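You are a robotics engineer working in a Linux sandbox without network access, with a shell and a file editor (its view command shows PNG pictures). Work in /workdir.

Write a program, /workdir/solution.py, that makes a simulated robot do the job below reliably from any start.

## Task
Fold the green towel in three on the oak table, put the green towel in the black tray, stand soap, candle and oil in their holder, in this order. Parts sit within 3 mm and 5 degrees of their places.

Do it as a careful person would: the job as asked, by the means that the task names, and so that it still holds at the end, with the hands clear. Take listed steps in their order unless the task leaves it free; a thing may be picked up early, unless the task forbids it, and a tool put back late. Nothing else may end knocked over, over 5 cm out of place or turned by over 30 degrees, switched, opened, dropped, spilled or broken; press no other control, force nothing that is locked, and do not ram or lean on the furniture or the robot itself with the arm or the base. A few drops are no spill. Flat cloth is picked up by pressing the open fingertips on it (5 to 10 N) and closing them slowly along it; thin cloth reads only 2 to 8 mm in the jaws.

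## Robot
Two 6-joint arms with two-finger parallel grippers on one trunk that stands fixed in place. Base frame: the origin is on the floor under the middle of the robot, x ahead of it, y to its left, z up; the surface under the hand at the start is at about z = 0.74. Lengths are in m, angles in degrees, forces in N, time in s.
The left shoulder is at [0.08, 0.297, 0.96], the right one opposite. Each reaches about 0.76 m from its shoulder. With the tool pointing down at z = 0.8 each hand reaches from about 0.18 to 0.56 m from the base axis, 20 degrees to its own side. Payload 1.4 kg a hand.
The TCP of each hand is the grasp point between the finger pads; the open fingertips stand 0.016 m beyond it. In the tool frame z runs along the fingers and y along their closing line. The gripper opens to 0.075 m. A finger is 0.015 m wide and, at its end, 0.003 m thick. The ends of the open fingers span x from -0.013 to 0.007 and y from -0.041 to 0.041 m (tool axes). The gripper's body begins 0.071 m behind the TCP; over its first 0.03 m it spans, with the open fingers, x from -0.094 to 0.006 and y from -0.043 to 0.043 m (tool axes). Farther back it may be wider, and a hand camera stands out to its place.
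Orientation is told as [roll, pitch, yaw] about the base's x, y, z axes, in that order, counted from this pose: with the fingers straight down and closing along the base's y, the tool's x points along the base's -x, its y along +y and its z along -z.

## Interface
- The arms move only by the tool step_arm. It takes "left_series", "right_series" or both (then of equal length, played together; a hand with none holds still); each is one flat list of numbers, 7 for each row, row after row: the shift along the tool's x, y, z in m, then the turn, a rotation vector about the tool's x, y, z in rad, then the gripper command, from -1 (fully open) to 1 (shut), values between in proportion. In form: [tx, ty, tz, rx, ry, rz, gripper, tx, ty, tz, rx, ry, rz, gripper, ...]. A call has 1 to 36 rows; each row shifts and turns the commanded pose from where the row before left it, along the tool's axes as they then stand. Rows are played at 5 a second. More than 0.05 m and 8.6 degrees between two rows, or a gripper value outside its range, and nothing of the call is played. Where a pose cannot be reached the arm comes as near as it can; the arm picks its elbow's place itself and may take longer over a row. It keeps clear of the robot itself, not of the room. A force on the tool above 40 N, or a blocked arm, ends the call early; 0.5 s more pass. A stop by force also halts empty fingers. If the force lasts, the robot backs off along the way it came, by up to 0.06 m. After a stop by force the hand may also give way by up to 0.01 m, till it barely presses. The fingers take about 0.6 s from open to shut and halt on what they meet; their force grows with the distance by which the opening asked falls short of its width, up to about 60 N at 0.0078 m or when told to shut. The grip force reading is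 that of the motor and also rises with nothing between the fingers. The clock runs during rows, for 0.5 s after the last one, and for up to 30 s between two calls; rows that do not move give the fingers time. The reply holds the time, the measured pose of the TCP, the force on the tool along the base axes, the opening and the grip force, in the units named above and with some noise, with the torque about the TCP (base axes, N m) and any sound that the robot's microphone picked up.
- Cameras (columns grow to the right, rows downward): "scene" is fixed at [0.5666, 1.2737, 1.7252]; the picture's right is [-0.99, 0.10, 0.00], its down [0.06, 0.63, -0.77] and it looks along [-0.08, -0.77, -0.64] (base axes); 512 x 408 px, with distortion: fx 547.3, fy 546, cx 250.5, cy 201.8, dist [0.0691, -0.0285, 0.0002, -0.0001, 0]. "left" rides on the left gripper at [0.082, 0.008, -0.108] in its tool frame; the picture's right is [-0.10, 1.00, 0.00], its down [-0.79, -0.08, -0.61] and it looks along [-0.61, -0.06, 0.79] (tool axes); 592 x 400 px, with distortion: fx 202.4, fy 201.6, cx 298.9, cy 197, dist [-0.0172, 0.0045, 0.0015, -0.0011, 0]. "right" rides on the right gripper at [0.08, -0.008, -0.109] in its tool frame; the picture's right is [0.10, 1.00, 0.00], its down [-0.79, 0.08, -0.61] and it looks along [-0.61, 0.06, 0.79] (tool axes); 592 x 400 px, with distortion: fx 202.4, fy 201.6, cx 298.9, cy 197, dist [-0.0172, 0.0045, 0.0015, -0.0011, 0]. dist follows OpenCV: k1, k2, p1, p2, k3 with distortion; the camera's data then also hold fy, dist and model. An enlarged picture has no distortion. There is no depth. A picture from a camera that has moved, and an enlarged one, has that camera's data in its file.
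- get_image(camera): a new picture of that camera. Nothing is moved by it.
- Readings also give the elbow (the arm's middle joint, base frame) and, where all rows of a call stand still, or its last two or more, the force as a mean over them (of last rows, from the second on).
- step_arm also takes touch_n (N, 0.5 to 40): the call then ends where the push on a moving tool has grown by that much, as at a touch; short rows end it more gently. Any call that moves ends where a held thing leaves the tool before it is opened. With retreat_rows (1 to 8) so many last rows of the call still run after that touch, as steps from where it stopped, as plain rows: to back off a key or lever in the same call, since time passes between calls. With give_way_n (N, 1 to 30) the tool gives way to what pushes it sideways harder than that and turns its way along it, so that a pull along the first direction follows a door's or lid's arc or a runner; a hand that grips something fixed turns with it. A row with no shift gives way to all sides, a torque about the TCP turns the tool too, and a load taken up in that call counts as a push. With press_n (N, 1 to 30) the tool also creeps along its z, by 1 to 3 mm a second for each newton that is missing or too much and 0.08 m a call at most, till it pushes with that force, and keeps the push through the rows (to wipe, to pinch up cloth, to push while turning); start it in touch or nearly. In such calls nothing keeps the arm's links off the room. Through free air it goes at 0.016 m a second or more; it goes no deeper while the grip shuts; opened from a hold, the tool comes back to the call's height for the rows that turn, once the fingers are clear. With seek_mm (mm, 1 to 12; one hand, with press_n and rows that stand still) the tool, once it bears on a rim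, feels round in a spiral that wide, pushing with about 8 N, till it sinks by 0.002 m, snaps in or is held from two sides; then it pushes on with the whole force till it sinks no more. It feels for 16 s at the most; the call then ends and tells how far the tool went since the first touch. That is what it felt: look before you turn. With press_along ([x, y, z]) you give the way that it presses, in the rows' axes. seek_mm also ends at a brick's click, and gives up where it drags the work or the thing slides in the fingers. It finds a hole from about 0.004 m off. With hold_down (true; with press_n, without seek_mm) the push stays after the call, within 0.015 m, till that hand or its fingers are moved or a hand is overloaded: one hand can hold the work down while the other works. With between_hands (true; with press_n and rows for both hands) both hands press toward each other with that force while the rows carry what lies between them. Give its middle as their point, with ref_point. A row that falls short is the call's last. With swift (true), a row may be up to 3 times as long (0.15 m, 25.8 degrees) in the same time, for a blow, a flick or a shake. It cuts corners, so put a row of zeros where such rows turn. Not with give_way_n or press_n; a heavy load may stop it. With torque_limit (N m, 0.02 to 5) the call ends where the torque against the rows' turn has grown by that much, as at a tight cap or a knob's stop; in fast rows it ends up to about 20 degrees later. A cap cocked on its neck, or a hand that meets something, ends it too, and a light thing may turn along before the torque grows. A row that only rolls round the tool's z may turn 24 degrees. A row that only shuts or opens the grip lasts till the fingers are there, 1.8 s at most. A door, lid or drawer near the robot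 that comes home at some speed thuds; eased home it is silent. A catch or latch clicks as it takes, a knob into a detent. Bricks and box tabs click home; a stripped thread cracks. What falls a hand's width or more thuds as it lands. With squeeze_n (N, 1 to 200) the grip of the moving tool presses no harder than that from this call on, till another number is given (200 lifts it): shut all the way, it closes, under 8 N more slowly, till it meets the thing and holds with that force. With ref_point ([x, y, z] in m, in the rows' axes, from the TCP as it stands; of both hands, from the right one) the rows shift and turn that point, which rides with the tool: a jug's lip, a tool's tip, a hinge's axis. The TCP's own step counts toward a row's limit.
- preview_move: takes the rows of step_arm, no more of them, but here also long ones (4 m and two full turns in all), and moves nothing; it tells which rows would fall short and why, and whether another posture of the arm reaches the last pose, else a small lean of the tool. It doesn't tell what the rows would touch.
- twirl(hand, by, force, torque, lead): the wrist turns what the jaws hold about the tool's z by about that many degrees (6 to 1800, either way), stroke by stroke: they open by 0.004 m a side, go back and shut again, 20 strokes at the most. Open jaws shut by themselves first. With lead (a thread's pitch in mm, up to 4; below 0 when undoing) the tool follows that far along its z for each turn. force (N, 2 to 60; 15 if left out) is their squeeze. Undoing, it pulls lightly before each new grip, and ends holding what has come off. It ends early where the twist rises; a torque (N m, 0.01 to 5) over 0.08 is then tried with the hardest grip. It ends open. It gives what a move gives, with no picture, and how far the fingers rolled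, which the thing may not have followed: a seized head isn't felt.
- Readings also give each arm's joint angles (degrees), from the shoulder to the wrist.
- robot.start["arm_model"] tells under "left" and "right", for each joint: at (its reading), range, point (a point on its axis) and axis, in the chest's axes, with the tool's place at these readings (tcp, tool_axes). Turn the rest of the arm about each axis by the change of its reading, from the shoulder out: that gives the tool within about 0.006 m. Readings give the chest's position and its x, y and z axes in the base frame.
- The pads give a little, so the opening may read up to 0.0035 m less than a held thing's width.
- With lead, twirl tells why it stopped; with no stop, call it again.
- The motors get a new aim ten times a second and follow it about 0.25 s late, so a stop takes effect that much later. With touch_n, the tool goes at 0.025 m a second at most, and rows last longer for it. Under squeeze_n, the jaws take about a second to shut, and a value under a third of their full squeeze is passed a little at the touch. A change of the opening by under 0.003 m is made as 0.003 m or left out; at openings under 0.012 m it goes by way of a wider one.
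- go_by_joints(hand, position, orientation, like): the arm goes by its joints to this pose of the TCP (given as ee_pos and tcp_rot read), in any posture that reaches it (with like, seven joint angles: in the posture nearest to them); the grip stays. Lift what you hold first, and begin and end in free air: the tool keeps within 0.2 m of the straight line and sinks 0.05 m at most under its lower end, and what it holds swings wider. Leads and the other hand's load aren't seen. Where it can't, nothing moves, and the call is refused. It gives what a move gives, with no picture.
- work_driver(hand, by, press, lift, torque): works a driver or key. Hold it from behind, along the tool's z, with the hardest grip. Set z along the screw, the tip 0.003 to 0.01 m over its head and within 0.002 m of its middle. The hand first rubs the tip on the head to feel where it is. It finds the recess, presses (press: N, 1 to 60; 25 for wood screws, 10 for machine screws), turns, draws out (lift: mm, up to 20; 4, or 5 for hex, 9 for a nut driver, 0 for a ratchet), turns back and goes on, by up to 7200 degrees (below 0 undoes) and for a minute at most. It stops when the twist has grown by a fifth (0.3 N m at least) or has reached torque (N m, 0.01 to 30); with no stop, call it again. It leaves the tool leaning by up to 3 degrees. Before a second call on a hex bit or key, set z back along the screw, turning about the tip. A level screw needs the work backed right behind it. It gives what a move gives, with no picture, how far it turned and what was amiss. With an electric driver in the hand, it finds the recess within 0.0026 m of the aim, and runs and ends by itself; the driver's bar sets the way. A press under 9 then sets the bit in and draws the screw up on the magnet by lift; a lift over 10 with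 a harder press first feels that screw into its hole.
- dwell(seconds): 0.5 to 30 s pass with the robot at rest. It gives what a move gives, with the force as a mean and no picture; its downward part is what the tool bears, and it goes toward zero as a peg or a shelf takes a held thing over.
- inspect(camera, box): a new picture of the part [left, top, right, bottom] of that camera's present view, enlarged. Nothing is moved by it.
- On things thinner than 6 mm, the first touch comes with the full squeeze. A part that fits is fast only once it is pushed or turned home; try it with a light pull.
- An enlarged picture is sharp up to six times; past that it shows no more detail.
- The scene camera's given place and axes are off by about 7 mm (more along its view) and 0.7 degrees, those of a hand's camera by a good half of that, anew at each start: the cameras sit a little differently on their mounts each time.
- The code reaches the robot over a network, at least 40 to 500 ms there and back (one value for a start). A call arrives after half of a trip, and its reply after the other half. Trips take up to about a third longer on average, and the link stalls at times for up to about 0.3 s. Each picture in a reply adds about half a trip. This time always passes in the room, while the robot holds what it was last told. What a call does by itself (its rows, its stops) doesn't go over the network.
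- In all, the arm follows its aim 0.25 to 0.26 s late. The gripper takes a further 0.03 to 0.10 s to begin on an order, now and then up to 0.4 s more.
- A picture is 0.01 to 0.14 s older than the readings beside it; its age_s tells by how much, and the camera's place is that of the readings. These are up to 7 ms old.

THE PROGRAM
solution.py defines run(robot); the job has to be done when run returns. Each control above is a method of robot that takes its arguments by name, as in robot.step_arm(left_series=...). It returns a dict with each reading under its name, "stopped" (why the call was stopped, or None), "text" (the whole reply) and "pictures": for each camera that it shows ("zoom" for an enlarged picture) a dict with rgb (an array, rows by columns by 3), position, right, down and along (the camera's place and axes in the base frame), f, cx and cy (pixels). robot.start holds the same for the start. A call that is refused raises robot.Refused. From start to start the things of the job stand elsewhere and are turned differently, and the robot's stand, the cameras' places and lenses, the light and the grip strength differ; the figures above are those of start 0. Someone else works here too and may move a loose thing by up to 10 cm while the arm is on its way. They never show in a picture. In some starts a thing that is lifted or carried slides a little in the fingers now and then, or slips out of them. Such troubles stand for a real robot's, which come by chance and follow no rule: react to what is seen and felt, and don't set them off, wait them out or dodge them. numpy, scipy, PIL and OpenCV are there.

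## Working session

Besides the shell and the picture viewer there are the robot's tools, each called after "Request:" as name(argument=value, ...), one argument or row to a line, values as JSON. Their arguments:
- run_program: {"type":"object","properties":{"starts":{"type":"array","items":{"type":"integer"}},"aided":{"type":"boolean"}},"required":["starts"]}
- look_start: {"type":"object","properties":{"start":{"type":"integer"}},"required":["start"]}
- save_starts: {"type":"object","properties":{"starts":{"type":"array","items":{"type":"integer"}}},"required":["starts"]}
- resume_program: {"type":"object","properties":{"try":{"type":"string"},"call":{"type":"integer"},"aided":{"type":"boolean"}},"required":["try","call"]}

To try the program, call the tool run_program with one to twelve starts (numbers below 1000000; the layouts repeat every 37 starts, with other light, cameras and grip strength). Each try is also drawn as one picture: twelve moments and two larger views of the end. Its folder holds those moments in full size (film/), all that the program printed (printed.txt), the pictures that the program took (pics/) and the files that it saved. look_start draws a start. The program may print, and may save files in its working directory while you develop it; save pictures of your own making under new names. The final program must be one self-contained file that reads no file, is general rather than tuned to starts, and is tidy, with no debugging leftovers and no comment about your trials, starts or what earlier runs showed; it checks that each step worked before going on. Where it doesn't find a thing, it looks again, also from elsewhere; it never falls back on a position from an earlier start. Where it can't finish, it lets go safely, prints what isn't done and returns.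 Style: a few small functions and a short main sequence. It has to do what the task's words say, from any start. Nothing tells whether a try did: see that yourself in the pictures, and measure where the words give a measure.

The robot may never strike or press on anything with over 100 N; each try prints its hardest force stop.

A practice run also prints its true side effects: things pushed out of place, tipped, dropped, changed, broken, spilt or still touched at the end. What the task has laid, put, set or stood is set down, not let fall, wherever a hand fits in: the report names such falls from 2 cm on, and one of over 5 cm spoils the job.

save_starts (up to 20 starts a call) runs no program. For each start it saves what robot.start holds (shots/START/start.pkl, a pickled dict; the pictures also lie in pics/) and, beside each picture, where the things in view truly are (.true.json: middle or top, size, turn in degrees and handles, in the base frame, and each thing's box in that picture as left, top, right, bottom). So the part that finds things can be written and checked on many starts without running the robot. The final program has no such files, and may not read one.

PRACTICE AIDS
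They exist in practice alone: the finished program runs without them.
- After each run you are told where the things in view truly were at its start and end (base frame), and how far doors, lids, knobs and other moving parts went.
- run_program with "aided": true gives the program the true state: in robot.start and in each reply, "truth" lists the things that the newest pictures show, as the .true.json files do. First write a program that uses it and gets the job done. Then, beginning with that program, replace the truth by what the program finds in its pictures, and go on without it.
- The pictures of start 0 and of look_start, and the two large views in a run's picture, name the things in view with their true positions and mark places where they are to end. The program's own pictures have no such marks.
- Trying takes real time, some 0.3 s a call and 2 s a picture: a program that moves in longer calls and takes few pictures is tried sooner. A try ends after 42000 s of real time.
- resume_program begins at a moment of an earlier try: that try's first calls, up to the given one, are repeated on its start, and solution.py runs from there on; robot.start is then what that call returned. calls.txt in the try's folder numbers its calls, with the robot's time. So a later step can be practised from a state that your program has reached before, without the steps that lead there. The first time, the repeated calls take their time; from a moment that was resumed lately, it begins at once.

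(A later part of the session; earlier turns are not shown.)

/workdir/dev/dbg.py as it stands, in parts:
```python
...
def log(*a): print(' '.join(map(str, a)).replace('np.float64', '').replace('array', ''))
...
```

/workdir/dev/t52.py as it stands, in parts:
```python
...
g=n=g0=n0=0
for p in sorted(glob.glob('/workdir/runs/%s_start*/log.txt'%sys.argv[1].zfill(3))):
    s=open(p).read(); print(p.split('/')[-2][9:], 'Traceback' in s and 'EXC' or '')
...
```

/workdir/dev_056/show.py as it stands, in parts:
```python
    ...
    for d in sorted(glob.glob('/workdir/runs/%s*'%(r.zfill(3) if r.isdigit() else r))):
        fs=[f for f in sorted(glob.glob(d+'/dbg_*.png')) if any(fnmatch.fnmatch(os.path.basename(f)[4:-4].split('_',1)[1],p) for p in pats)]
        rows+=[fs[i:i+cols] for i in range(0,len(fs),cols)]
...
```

View /workdir/tmp/a.png

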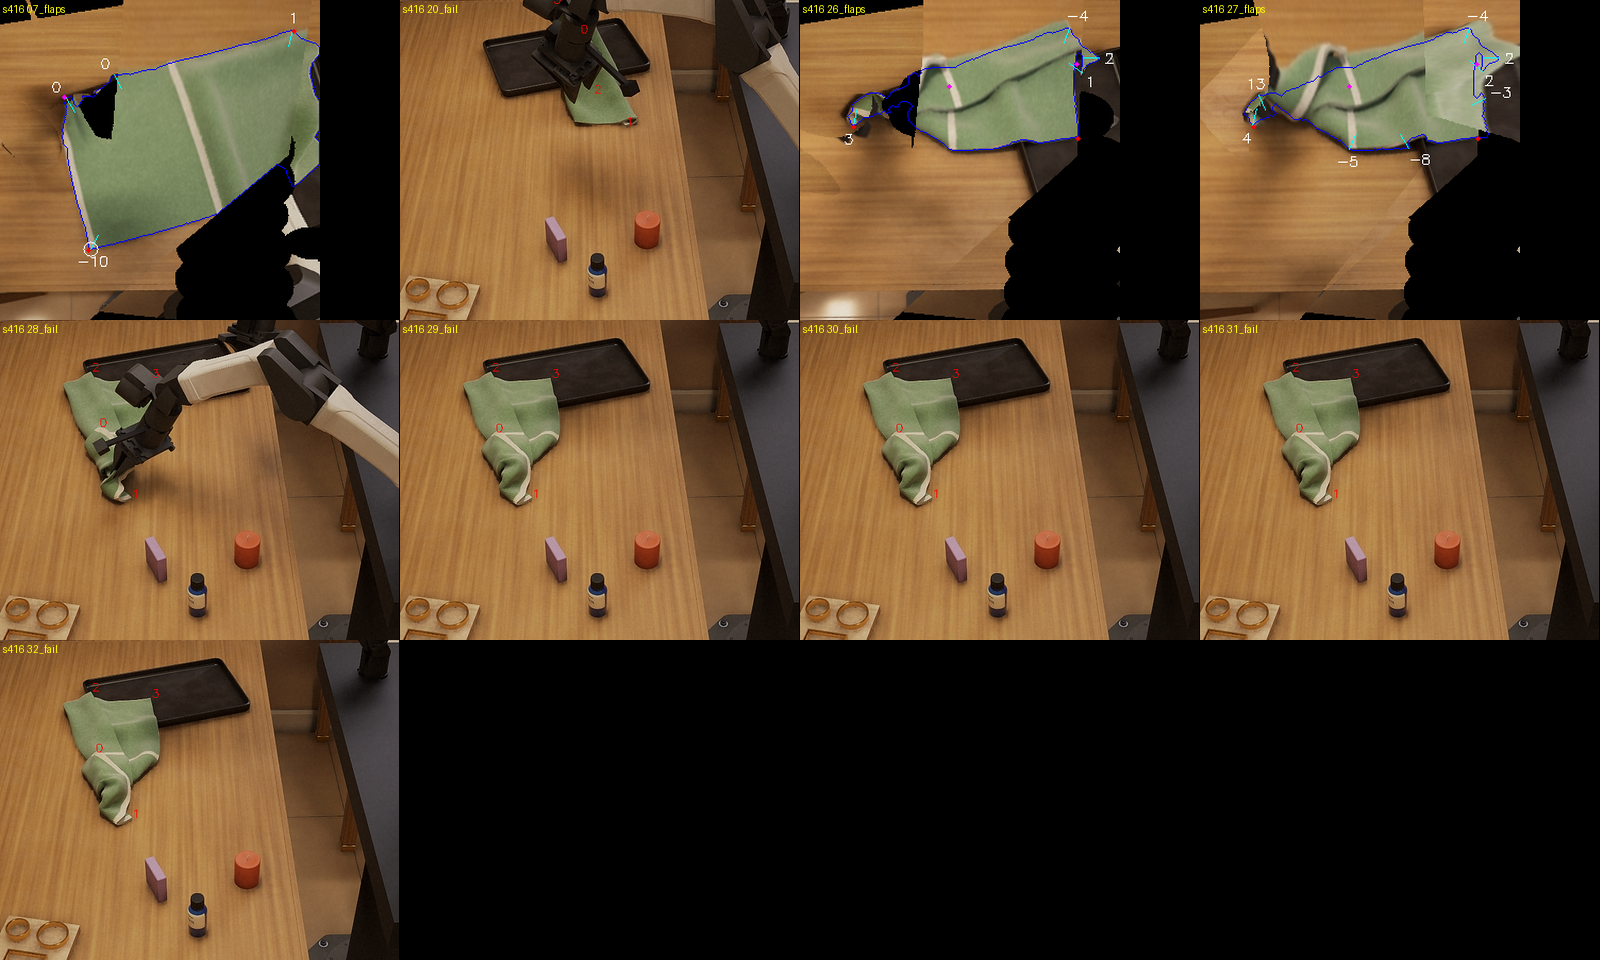

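```bash
cd /workdir; cat dev/p1_arm.py
```

```text
# ---------------------------------------------------------------- cameras and arms

TIP, WIDEST = 0.016, 0.075
CAMERA_PLACE = np.array([0.081, 0.0, -0.109])
DECK, POSTS = np.array([0.17, 0.44, 0.872]), np.array([[0.06, 0.3], [0.0, 0.0], [0.06, -0.3]])
ELBOW_ROOM = 0.012
USUAL_SAG = rad([0.3, 0.25, 0.6, 0.3])


class Camera:
    """Takes pictures and gives them their calibrated pose."""

    def __init__(self, robot, name, leeway):
        self.robot, self.name = robot, name
        self.leeway, self.errors = leeway, np.zeros(len(leeway))
        self.first = pose_of_picture(robot.start["pictures"][name])
        self.gains = white_balance(robot.start["pictures"][name])

    def look(self):
        return self.view_of(self.robot.get_image(camera=self.name)["pictures"][self.name])

    def zoom(self, view, points):
        """An enlarged picture of the part of the present view that holds some points."""
        pixels = np.clip(view.pixels(points), 0, view.size - 1)
        half = (view.size - 1) / 2 * np.clip((np.ptp(pixels, axis=0) / view.size).max(), 1 / 6, 1)
        middle = np.clip((pixels.min(0) + pixels.max(0)) / 2, half, view.size - 1 - half)
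        reply = self.robot.inspect(camera=self.name, box=[int(v) for v in np.r_[middle - half, middle + half]])
        return self.view_of(reply["pictures"]["zoom"], view)

    def view_of(self, picture, whole=None):
        view = View(picture, self.gains)
        view.source, view.lens = self, (whole or view).stated
        view.T = self.camera_pose(view)
        return view


class SceneCamera(Camera):
    def __init__(self, robot):
        super().__init__(robot, "scene", np.r_[0.007, 0.007, 0.012, rad([0.7, 0.7, 0.7, 1.5])])

    def camera_pose(self, view):
        return upright(0, self.errors[6]) @ self.first @ motion(self.errors) @ inverse(self.first) @ view.stated


def gravity_loads(q):
    """How hard gravity turns the four joints that carry the hand, each on a scale of about one."""
    pitch = q[1] + q[2] + q[3] + FOREARM_KINK - np.pi
    hand = -0.8 * np.sin(pitch) - 0.1 * np.cos(pitch)
    fore = np.sin(q[1] + q[2]) + 0.35 * hand
    return np.array([np.sin(q[1]) + 0.6 * fore, fore, hand, -np.sin(q[4]) * np.cos(pitch)])


def hand_parts(width):
    """The two fingers and the body of the gripper, as corners of convex shapes in the tool frame."""
    finger = np.array([[x, width / 2 + y, z] for z, xs, thick in (
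        (TIP, (-0.011, 0.005), 0.003), (-0.04, (-0.025, 0.011), 0.017), (-0.064, (-0.03, 0.011), 0.021))
        for x in xs for y in (0, thick)])
    return finger, finger * [1, -1, 1], np.array(list(product((-0.094, 0.01), (-0.043, 0.043), (-0.067, -0.1))))


CAMERA_BODY = np.array(list(product((0.064, 0.1), (-0.024, 0.024), (-0.095, -0.13))))
ENVELOPE = np.vstack([list(product(np.linspace(*xs, 4), np.linspace(-half, half, 5), zs)) for xs, half, zs in (
    ((-0.011, 0.005), 0.039, [TIP]), ((-0.018, 0.008), 0.046, [-0.012]), ((-0.088, 0.01), 0.062, [-0.047, -0.079]),
    ((0.065, 0.096), 0.008, [-0.112, -0.135]), ((-0.061, -0.027), 0.017, [-0.13, -0.16, -0.19]))])


@lru_cache(None)
def hand_faces(width):
    return [ConvexHull(part).equations for part in hand_parts(width) + (CAMERA_BODY,)]


def clearance(T, width, points):
    """How far a hand with this opening keeps from some points."""
    local = apply(inverse(T), points)
    return min((local @ faces[:, :3].T + faces[:, 3]).max(1).min(initial=1.0) for faces in hand_faces(round(width, 3)))


def lowest_point(T):
    return apply(T, np.vstack(hand_parts(WIDEST) + (CAMERA_BODY,)))[:, 2].min()


class Arm(Camera):
    """An arm with its hand camera. Its errors are those of the joints, their sag, the camera and the shoulder."""

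    def __init__(self, robot, name):
        super().__init__(robot, name, np.r_[rad([1.0] * 3 + [2.0] * 3), rad([0.3] * 4), [0.005] * 3, rad([0.4] * 3),
                                            [0.002] * 3, rad([0.4, 0.9, 0.3])])
        self.side = 1 if name == "left" else -1
        self.shoulder = np.array([0.06, 0.3 * self.side, 0.96])
        self.opening, self.other, self.wall = WIDEST, None, pose([2.0, 0, 0])
        self.take(robot.start)
        self.mount = inverse(self.read) @ self.first

    def take(self, reply):
        axes = Rotation.from_euler("xyz", reply[self.name + "_tcp_rot"], degrees=True).as_matrix() @ DOWN
        self.read = pose(reply[self.name + "_ee_pos"], axes)
        self.width = reply[self.name + "_grip_width"]

    def slip(self, q):
        return self.errors[:6] + np.r_[0, (USUAL_SAG + self.errors[6:10]) * gravity_loads(q), 0]

    def stand(self):
        return pose(self.shoulder) @ motion(self.errors[16:]) @ pose(-self.shoulder)

    def to_true(self, read):
        q = joints_for(self.shoulder, read)[0]
        return self.stand() @ pose_for(self.shoulder, q + self.slip(q))

    def to_read(self, T):
        q = joints_for(self.shoulder, inverse(self.stand()) @ T)[0]
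        return pose_for(self.shoulder, q - self.slip(q))

    @property
    def T(self):
        return self.to_true(self.read)

    @property
    def tip(self):
        return apply(self.T, TIP * UP)

    def hand_pose(self, view):
        return self.to_true(view.lens @ inverse(self.mount))

    def camera_pose(self, view):
        on_mount = pose(CAMERA_PLACE) @ motion(self.errors[10:16]) @ pose(-CAMERA_PLACE) @ self.mount
        return self.hand_pose(view) @ on_mount @ inverse(view.lens) @ view.stated

    def view_of(self, picture, whole=None):
        view = super().view_of(picture, whole)
        view.hand = self.hand_pose(view)
        view.hidden = np.any([view.cover(apply(view.hand, part), view.f[0] / 60) for part in hand_parts(self.width)], 0)
        return view

    def slack(self, T):
        return joints_for(self.shoulder, T, self.errors[:6])[1]

    def within_range(self, read):
        """A pose as read, leant outward about the fingertips or else bent, as far as the joints' ranges ask."""
        tip, axis = pose(apply(read, TIP * UP)), heading(self.bearing(read[:3, 3]) - np.pi / 2)
        leant = (tip @ pose(0, turn(lean * axis)) @ inverse(tip) @ read for lean in rad(np.arange(0, 15, 0.5)))
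        bent = pose_for(self.shoulder, np.clip(joints_for(self.shoulder, read)[0], *JOINT_RANGE))
        return next((T for T in leant if joints_for(self.shoulder, T)[1] >= 0), bent)

    def bearing(self, point):
        return azimuth(point - self.shoulder)

    def balls(self, T):
        """Balls (x, y, z, radius) that enclose the arm in a pose."""
        q = joints_for(self.shoulder, T)[0]
        out = heading(q[0])
        elbow = self.shoulder + (0.02 + UPPER_ARM * np.sin(q[1])) * out + UPPER_ARM * np.cos(q[1]) * UP
        wrist = elbow + FOREARM * (np.sin(q[1] + q[2]) * out + np.cos(q[1] + q[2]) * UP)
        links = np.vstack([np.linspace(self.shoulder, elbow, 5), np.linspace(elbow, wrist, 6)[1:]])
        hand = apply(T, [WRIST, [-0.044, 0, -0.1], [-0.005, 0, -0.045], [0, 0, 0], [0.03, 0, -0.12], CAMERA_PLACE])
        motor = hand[0] + 0.06 * np.cross(unit(hand[0] - wrist), heading(q[0] + np.pi / 2))
        return np.column_stack([np.vstack([links, motor, hand]), [0.045] * 8 + [0.052, 0.055, 0.045, 0.045, 0.062, 0.042, 0.025, 0.025, 0.034]])

    def reaches(self, T, slack=8):
        """Whether a pose lies well within the joints' ranges and keeps the hand off the wall and the robot's body."""
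        if self.slack(T) < slack or apply(inverse(self.wall) @ T, ENVELOPE)[:, 0].max() > 0:
            return False
        hand = apply(self.to_read(T), ENVELOPE)
        return (np.abs(hand) > DECK).any(1).all() and distance.cdist(hand[:, :2], POSTS).min() > 0.07

    def off_wall(self, T):
        """A pose, drawn back till the whole arm is on this side of the wall."""
        balls = np.vstack([self.balls(T), np.pad(apply(T, ENVELOPE), ((0, 0), (0, 1)))])
        return shifted(T, -(apply(inverse(self.wall), balls[:, :3])[:, 0] + balls[:, 3]).max(initial=0) * self.wall[:3, 0])

    def allows(self, T, slack=8, room=ELBOW_ROOM):
        """Whether it reaches a pose clear of the other arm, as that stands now."""
        return self.reaches(T, slack) and gap_between({self: T, self.other: self.other.T}) > room

    def eased(self, T):
        """A pose, or else the nearest one farther out or farther to the arm's own side that it allows."""
        out, aside = heading(self.bearing(T[:3, 3])), np.array([0.0, self.side, 0.0])
        steps = sorted(product(np.arange(0, 0.11, 0.02), repeat=2), key=sum)
        return next((U for U in (shifted(T, a * out + b * aside) for a, b in steps) if self.allows(U, 2)), T)

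    def leaning(self, point, yaw=None, least=0, slack=8):
        """The pose with the fingertips at a point, leaning out or in no more than it must; None out of reach."""
        toward = self.bearing(point)
        for tilt in rad(np.r_[least:125:2, -2:-40:-2]):
            T = pose(point, tool(toward if yaw is None else yaw, tilt, toward)) @ pose(-TIP * UP)
            if self.slack(T) >= slack:
                return T
        return None

    def raised(self, T, height):
        """A pose lifted till the whole hand is above a height, leaning outward where the reach asks for it."""
        axis, least = heading(self.bearing(T[:3, 3]) - np.pi / 2), min(self.slack(T), 6)
        leant = [pose(T[:3, 3], turn(lean * axis) @ T[:3, :3]) for lean in rad(range(0, 60, 3))]
        lifted = (shifted(U, max(height - lowest_point(U), 0) * UP) for U in leant)
        return next((U for U in lifted if self.slack(U) >= least - 0.01), shifted(T, max(height - lowest_point(T), 0) * UP))

    def parked(self):
        return self.leaning(self.shoulder + 0.25 * heading(self.side * rad(100)) + 0.05 * UP, least=16)

    def arc(self, T, start=None, count=12):
        """Poses on the way to a pose on which all joints turn evenly."""
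        a, b = (joints_for(self.shoulder, end)[0] for end in (self.T if start is None else start, T))
        return [pose_for(self.shoulder, q) for q in np.linspace(a, b, count + 1)[1:]]


def gap_between(poses):
    """How far the two arms keep from each other in the given poses."""
    a, b = (arm.balls(arm.to_read(T)) for arm, T in poses.items())
    return float((np.linalg.norm(a[:, None, :3] - b[:, :3], axis=-1) - a[:, None, 3] - b[:, 3]).min())


# ---------------------------------------------------------------- motion

def play(rows, **options):
    """Play rows of (pose as read, opening) for one arm or both; returns why it stopped early, or None."""
    last = {arm: arm.read for arm in rows}
    for first in range(0, len(next(iter(rows.values()))), 36):
        series = {arm: [] for arm in rows}
        for arm in rows:
            for T, arm.opening in rows[arm][first:first + 36]:
                series[arm] += [*apply(inverse(last[arm]), T[:3, 3]), *turn_between(last[arm], T),
                                np.clip(1 - 2 * arm.opening / WIDEST, -1, 1)]
                last[arm] = T
        try:
            reply = arm.robot.step_arm(**{a.name + "_series": [float(v) for v in series[a]] for a in rows}, **options)
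        except arm.robot.Refused as refusal:
            raise Failed(f"a move was refused: {refusal}")
        for arm in rows:
            arm.take(reply)
        if reply["stopped"]:
            return reply["stopped"]
    return None


def rows_along(paths, step, rest):
    """Rows that take arms in step through lists of true poses, and then let them rest."""
    stations = {arm: [arm.read] + [arm.to_read(T) for T in path] for arm, path in paths.items()}
    lengths = np.max([[max(norm(b[:3, 3] - a[:3, 3]) / step, norm(turn_between(a, b)) / min(0.13, 5 * step), 1e-6)
                       for a, b in zip(poses, poses[1:])] for poses in stations.values()], axis=0)
    marks = np.r_[0, np.cumsum(lengths)]
    places = np.interp(np.linspace(0, marks[-1], int(marks[-1]) + 2)[1:], marks, np.arange(len(marks)))
    rows, last = {arm: [] for arm in paths}, {arm: arm.read for arm in paths}
    for place in np.r_[places, [places[-1]] * rest]:
        i = min(int(place), len(lengths) - 1)
        now = {arm: arm.within_range(arm.off_wall(blend(poses[i], poses[i + 1], place - i))) for arm, poses in stations.items()}
        parts = 1 + int(max(max(norm((T - last[arm])[:3, 3]) / 0.049, norm(turn_between(T, last[arm])) / 0.148) for arm, T in now.items()))
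        for arm, T in now.items():
            rows[arm] += [(blend(last[arm], T, (part + 1) / parts), arm.opening) for part in range(parts)]
        last = now
    return rows


def move(paths, step=0.04, rest=0):
    """Take one arm, or both in step, through lists of true poses, by rows no longer than step."""
    for _ in range(2):
        stopped = play(rows_along(paths, step, rest))
        if stopped:
            raise Failed("a move was stopped: " + stopped)
        paths = {arm: path[-1:] for arm, path in paths.items()}
        short = max(norm((arm.T - path[0])[:3, 3]) for arm, path in paths.items())
        if not 0.03 < short < 0.09:
            break
        log('OFF', round(short, 3)) #D
    if short > 0.03:
        raise Failed("a hand did not get where it was sent")


def settle(arm, T, within=0.001):
    """Go straight to a nearby pose, and make up for what the soft joints fall short by, unless something is in the way."""
    gaps = [np.inf]
    for _ in range(4):
        move({arm: [T]}, step=0.02, rest=1)
        gaps.append(norm((arm.T - T)[:3, 3]))
        if not within < gaps[-1] < max(0.7 * gaps[-2], 0.003):
            return


def set_jaws(arms, opening, rows=4, **options):
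    return play({arm: [(arm.read, value) for value in np.linspace(min(arm.width, WIDEST), opening, rows + 1)[1:]]
                 for arm in arms}, **options)


def press(arms, force, openings, wiggle=0.0):
    """Let hands sink straight down till they bear on something with a force, while the jaws take some openings."""
    rows = {arm: [(shifted(arm.read, wiggle * (i < 9) * heading(1.4 * i)) @ pose([0.0006 * (i % 2 == 0), 0, 0]), value)
                  for i, value in enumerate(openings)] for arm in arms}
    return play(rows, press_n=force, press_along=[float(v) for v in -unit(sum(arm.T[2, :3] for arm in arms))])
```

```bash
cd /workdir; cat > dev/t53.py <<'EOF'
# montage of the dbg pictures with some tags just before each failure of a kind
import glob,sys,re,cv2,numpy as np
run,kind,tags,w=sys.argv[1].zfill(3),sys.argv[2],sys.argv[3].split(','),int(sys.argv[4]); per=int(sys.argv[5]) if sys.argv[5:] else 1
only=sys.argv[6].split(',') if sys.argv[6:] else None
rows=[]
for d in sorted(glob.glob('/workdir/runs/%s_start*'%run)):
    s=d.split('start')[-1]
    fs=sorted(glob.glob(d+'/dbg_*.png'),key=lambda f:int(f.split('_')[-2]))
    troubles=[l for l in open(d+'/log.txt') if l.startswith('TROUBLE')]
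    fails=[i for i,f in enumerate(fs) if f.endswith('_fail.png')]
    for n,(t,i) in enumerate(zip(troubles,fails)):
        if not re.search(kind,t) or (only and s not in only): continue
        lo=fails[n-1] if n else 0; row=[]
        for tag in tags:
            c=[f for f in fs[lo:i+1] if f.endswith('_%s.png'%tag)]
            im=cv2.imread(c[-1]) if c else np.zeros((10,10,3),np.uint8)
            k=w/max(im.shape[:2]); im=cv2.resize(im,None,fx=k,fy=k,interpolation=cv2.INTER_AREA); o=np.zeros((w,w,3),np.uint8); o[:im.shape[0],:im.shape[1]]=im[:w,:w]
            cv2.putText(o,s+' '+(c[-1].split('dbg_')[1][:-4] if c else ''),(2,12),0,0.4,(0,255,255)); row.append(o)
        rows.append(np.hstack(row))
while len(rows)%per: rows.append(0*rows[0])
im=np.vstack([np.hstack(rows[i:i+per]) for i in range(0,len(rows),per)]); cv2.imwrite('/workdir/tmp/a.png',im); print(im.shape)
EOF
python dev/t53.py 57 'no second' trail,diag,flaps 280 2 208,409,411,418; sed -n 1,171p dev/p4_cell.py | grep -n -A22 "^def travel\|^def look_down\|^def way_to\|^def park" | cut -c1-160 | head -90
```

```text
(840, 1680, 3)
27:def way_to(arm, T):
28-    """Poses that lead up from the table, across above all things, and down to a pose."""
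29-    start = arm.raised(arm.T, CLEAR)
30-    return [start] + [arm.eased(arm.raised(station, CLEAR)) for station in arm.arc(arm.raised(T, CLEAR), start)] + [T]
31-
32-
33:def travel(goals, rest=0):
34-    move({arm: way_to(arm, T) for arm, T in goals.items()}, step=0.045, rest=rest)
35-
36-
37:def park(*arms):
38-    """Take arms out of the way, first apart if they stand close together."""
39-    if len(arms) == 2 and gap_between({arm: arm.T for arm in arms}) < 0.03:
40-        move({arm: [shifted(arm.T, [0, 0.035 * arm.side, 0.005])] for arm in arms})
41-    goals = {arm: arm.parked() for arm in arms if norm(arm.T[:3, 3] - arm.parked()[:3, 3]) > 0.03}
42-    if goals:
43-        travel(goals)
44-
45-
46:def look_down(arm, point, height=0.32):
47-    """Take a hand over a point of the table, or as near to that as it can, and look at the point."""
48-    toward = arm.bearing(point)
49-    for back, aside, lower in sorted(product(np.arange(-0.1, 0.4, 0.03), np.arange(0, 0.2, 0.03), (0, 0.04, 0.08, 0.12)), key=norm):
50-        place = at(point, TABLE + height - lower) - back * heading(toward) + [0, aside * arm.side, 0]
51-        T = looking_at(at(point, TABLE), place, toward)
52-        if arm.allows(T) and all(arm.allows(U, -20, 0.035) for U in arm.arc(T)[-5:]):
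53-            travel({arm: T}, rest=1)
54-            return arm.look()
55-    raise Failed(f"the {arm.name} hand finds no place to look from")
56-
57-
58-def surroundings(thing, border):
59-    return (thing.points[:, None] + ring(border, 0, count=8)).reshape(-1, 3)
60-
61-
62-def hidden_by_robot(cell, view):
63-    """The pixels of a view that the robot itself may take up."""
64-    image = view.hidden.astype(np.uint8)
65-    for part in TRUNK if view.source is cell.scene else ():
66-        image |= view.cover(part)
67-    for arm in cell.arms:
68-        balls = arm.balls(arm.T)[:10 if arm is view.source else None]
```

View /workdir/tmp/a.png

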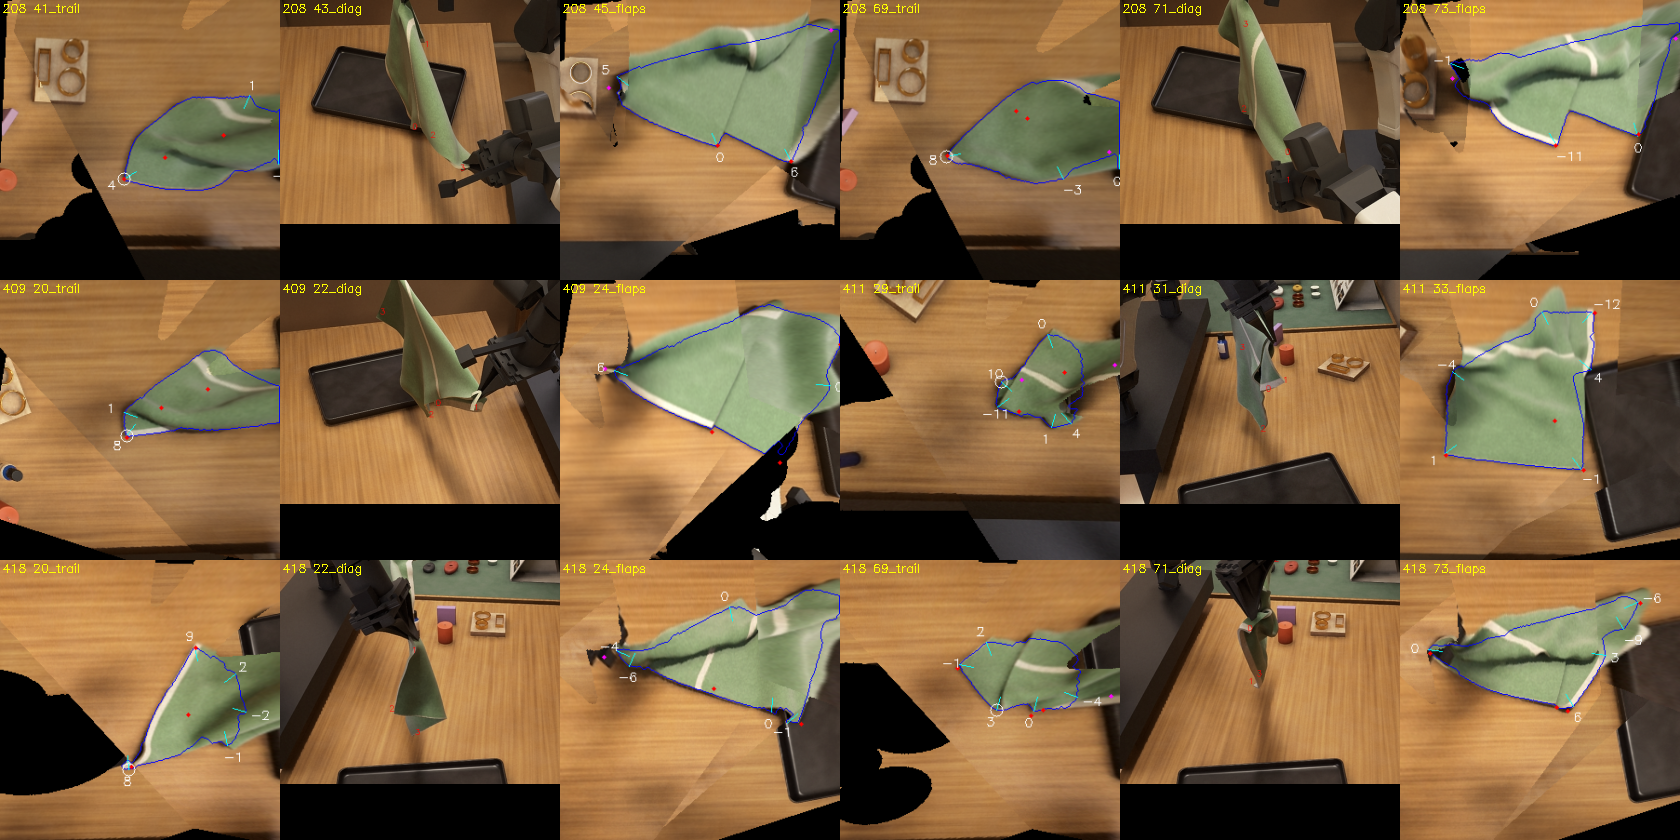

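```bash
cd /workdir; cat dev/ed.py; sed -n 61,93p dev/dbg.py; grep -n "^def sample" -A8 dev/p0_core.py; grep -n "^CLEAR\|^TABLE" dev/p*.py
```

```text
import re
def sub(path, old, new, count=1):
    path='/workdir/dev/'+path+'.py'
    s=open(path).read(); assert old in s, (path, old[:60]); open(path,'w').write(s.replace(old,new,count))
def redef(path, name, new):
    path='/workdir/dev/'+path+'.py'
    s=open(path).read(); m=re.search(r'^def %s\(.*?\n(?=\n\n|\Z)'%name, s, re.S|re.M); assert m,name
    open(path,'w').write(s[:m.start()]+new.strip('\n')+'\n'+s[m.end():] if new else s[:m.start()]+s[m.end()+2:])
def run(robot):
    sys.stdout = open('log.txt', 'w', buffering=1)
    try: experiment(Spy(robot))
    except Exception: traceback.print_exc(file=sys.stdout); print('EXC', file=sys.stderr)
def corners(cell, tag=None, c=None, size=0.36):
    v = cell.scene.look()
    t = truth(cell, 'towel')
    k = mine(cell, np.array(t['own_corners'])) if t else np.zeros((0, 3))
    if tag:
        m = np.array(c)
        z = cell.scene.zoom(v, [m + d for d in ring(size, 0, count=8) * 0.8] + [m + [0, 0, 0.1]]); im = img8(z)
        for i, p in enumerate(z.pixels(k)): cv2.putText(im, str(i), tuple(np.clip(p, -999, 999).astype(int)), 0, 0.5, (255, 0, 0), 1)
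        shot(im, tag)
    return k
def handshot(arm, tag):
    shot(img8(arm.look())[:300, 100:490].copy(), tag)
def show_plan(cell, plan, tag, marks=()):
    """Top view: robot at the bottom, its left on the left."""
    im = np.zeros((*plan.grid.shape[:2], 3), np.uint8)
    for v in plan.views:
        px = v.pixels(plan.grid); ok = v.shows(px, 1) & (sample(hidden_by_robot(cell, v), px) < 0.5); im[ok] = img8(sample(v.rgb, px))[ok]
    cv2.drawContours(im, cv2.findContours(plan.mask.astype(np.uint8), cv2.RETR_LIST, cv2.CHAIN_APPROX_NONE)[0], -1, (0, 0, 255), 1)
    px = lambda p: tuple(int(round(a)) for a in plan.cell_of(p))
    for tip in plan.tips: cv2.line(im, px(tip.point), px(tip.point + 0.03 * tip.inward), (0, 255, 255), 1)
    for p in marks: cv2.circle(im, px(p), 7, (255, 255, 255), 1)
    t = truth(cell, 'towel')
    if t:
        for i, p in enumerate(mine(cell, np.array(t['own_corners']))): cv2.circle(im, px(p), 2, (255, 0, 0) if p[2] < 0.76 else (255, 0, 255), -1)
    im = np.ascontiguousarray(im.transpose(1, 0, 2)[::-1, ::-1])
    for tip in plan.tips: cv2.putText(im, '%d' % (10 * plan.hem_beside(tip)), tuple(len(im) - np.array(px(tip.point - 0.025 * tip.inward))[::-1] - [8, -4]), 0, 0.45, (255, 255, 255), 1)
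    shot(im, tag)
    if tag in ('heap', 'trail', 'flaps', 'close'):
        with open('plans.pkl', 'ab') as f: pickle.dump(dict(tag=tag, n=SHOT[0], mid=plan.grid.mean((0, 1)), masks=np.packbits([plan.mask, plan.cream, plan.unseen, plan.wood], axis=-1), loop=plan.loop, marks=marks, hands=[a.tip for a in cell.arms], k=mine(cell, np.array(t['own_corners'])) if t else None), f)
242:def sample(image, pixels):
243-    """Values of an image at pixels, zero outside of it."""
244-    pixels = np.clip(pixels, -1e4, 1e4).astype(np.float32)
245-    grid = pixels if pixels.ndim == 3 else pixels[None]
246-    values = cv2.remap(np.asarray(image, np.float32), grid, None, cv2.INTER_LINEAR)
247-    return values if pixels.ndim == 3 else values[0]
248-
249-
250-def plan_grid(T, half, step):
dev/p0_core.py:12:TABLE = 0.74
dev/p0_core.py:13:TABLE_SIZE = (0.69, 1.18)
dev/p4_cell.py:5:CLEAR = TABLE + 0.13
```

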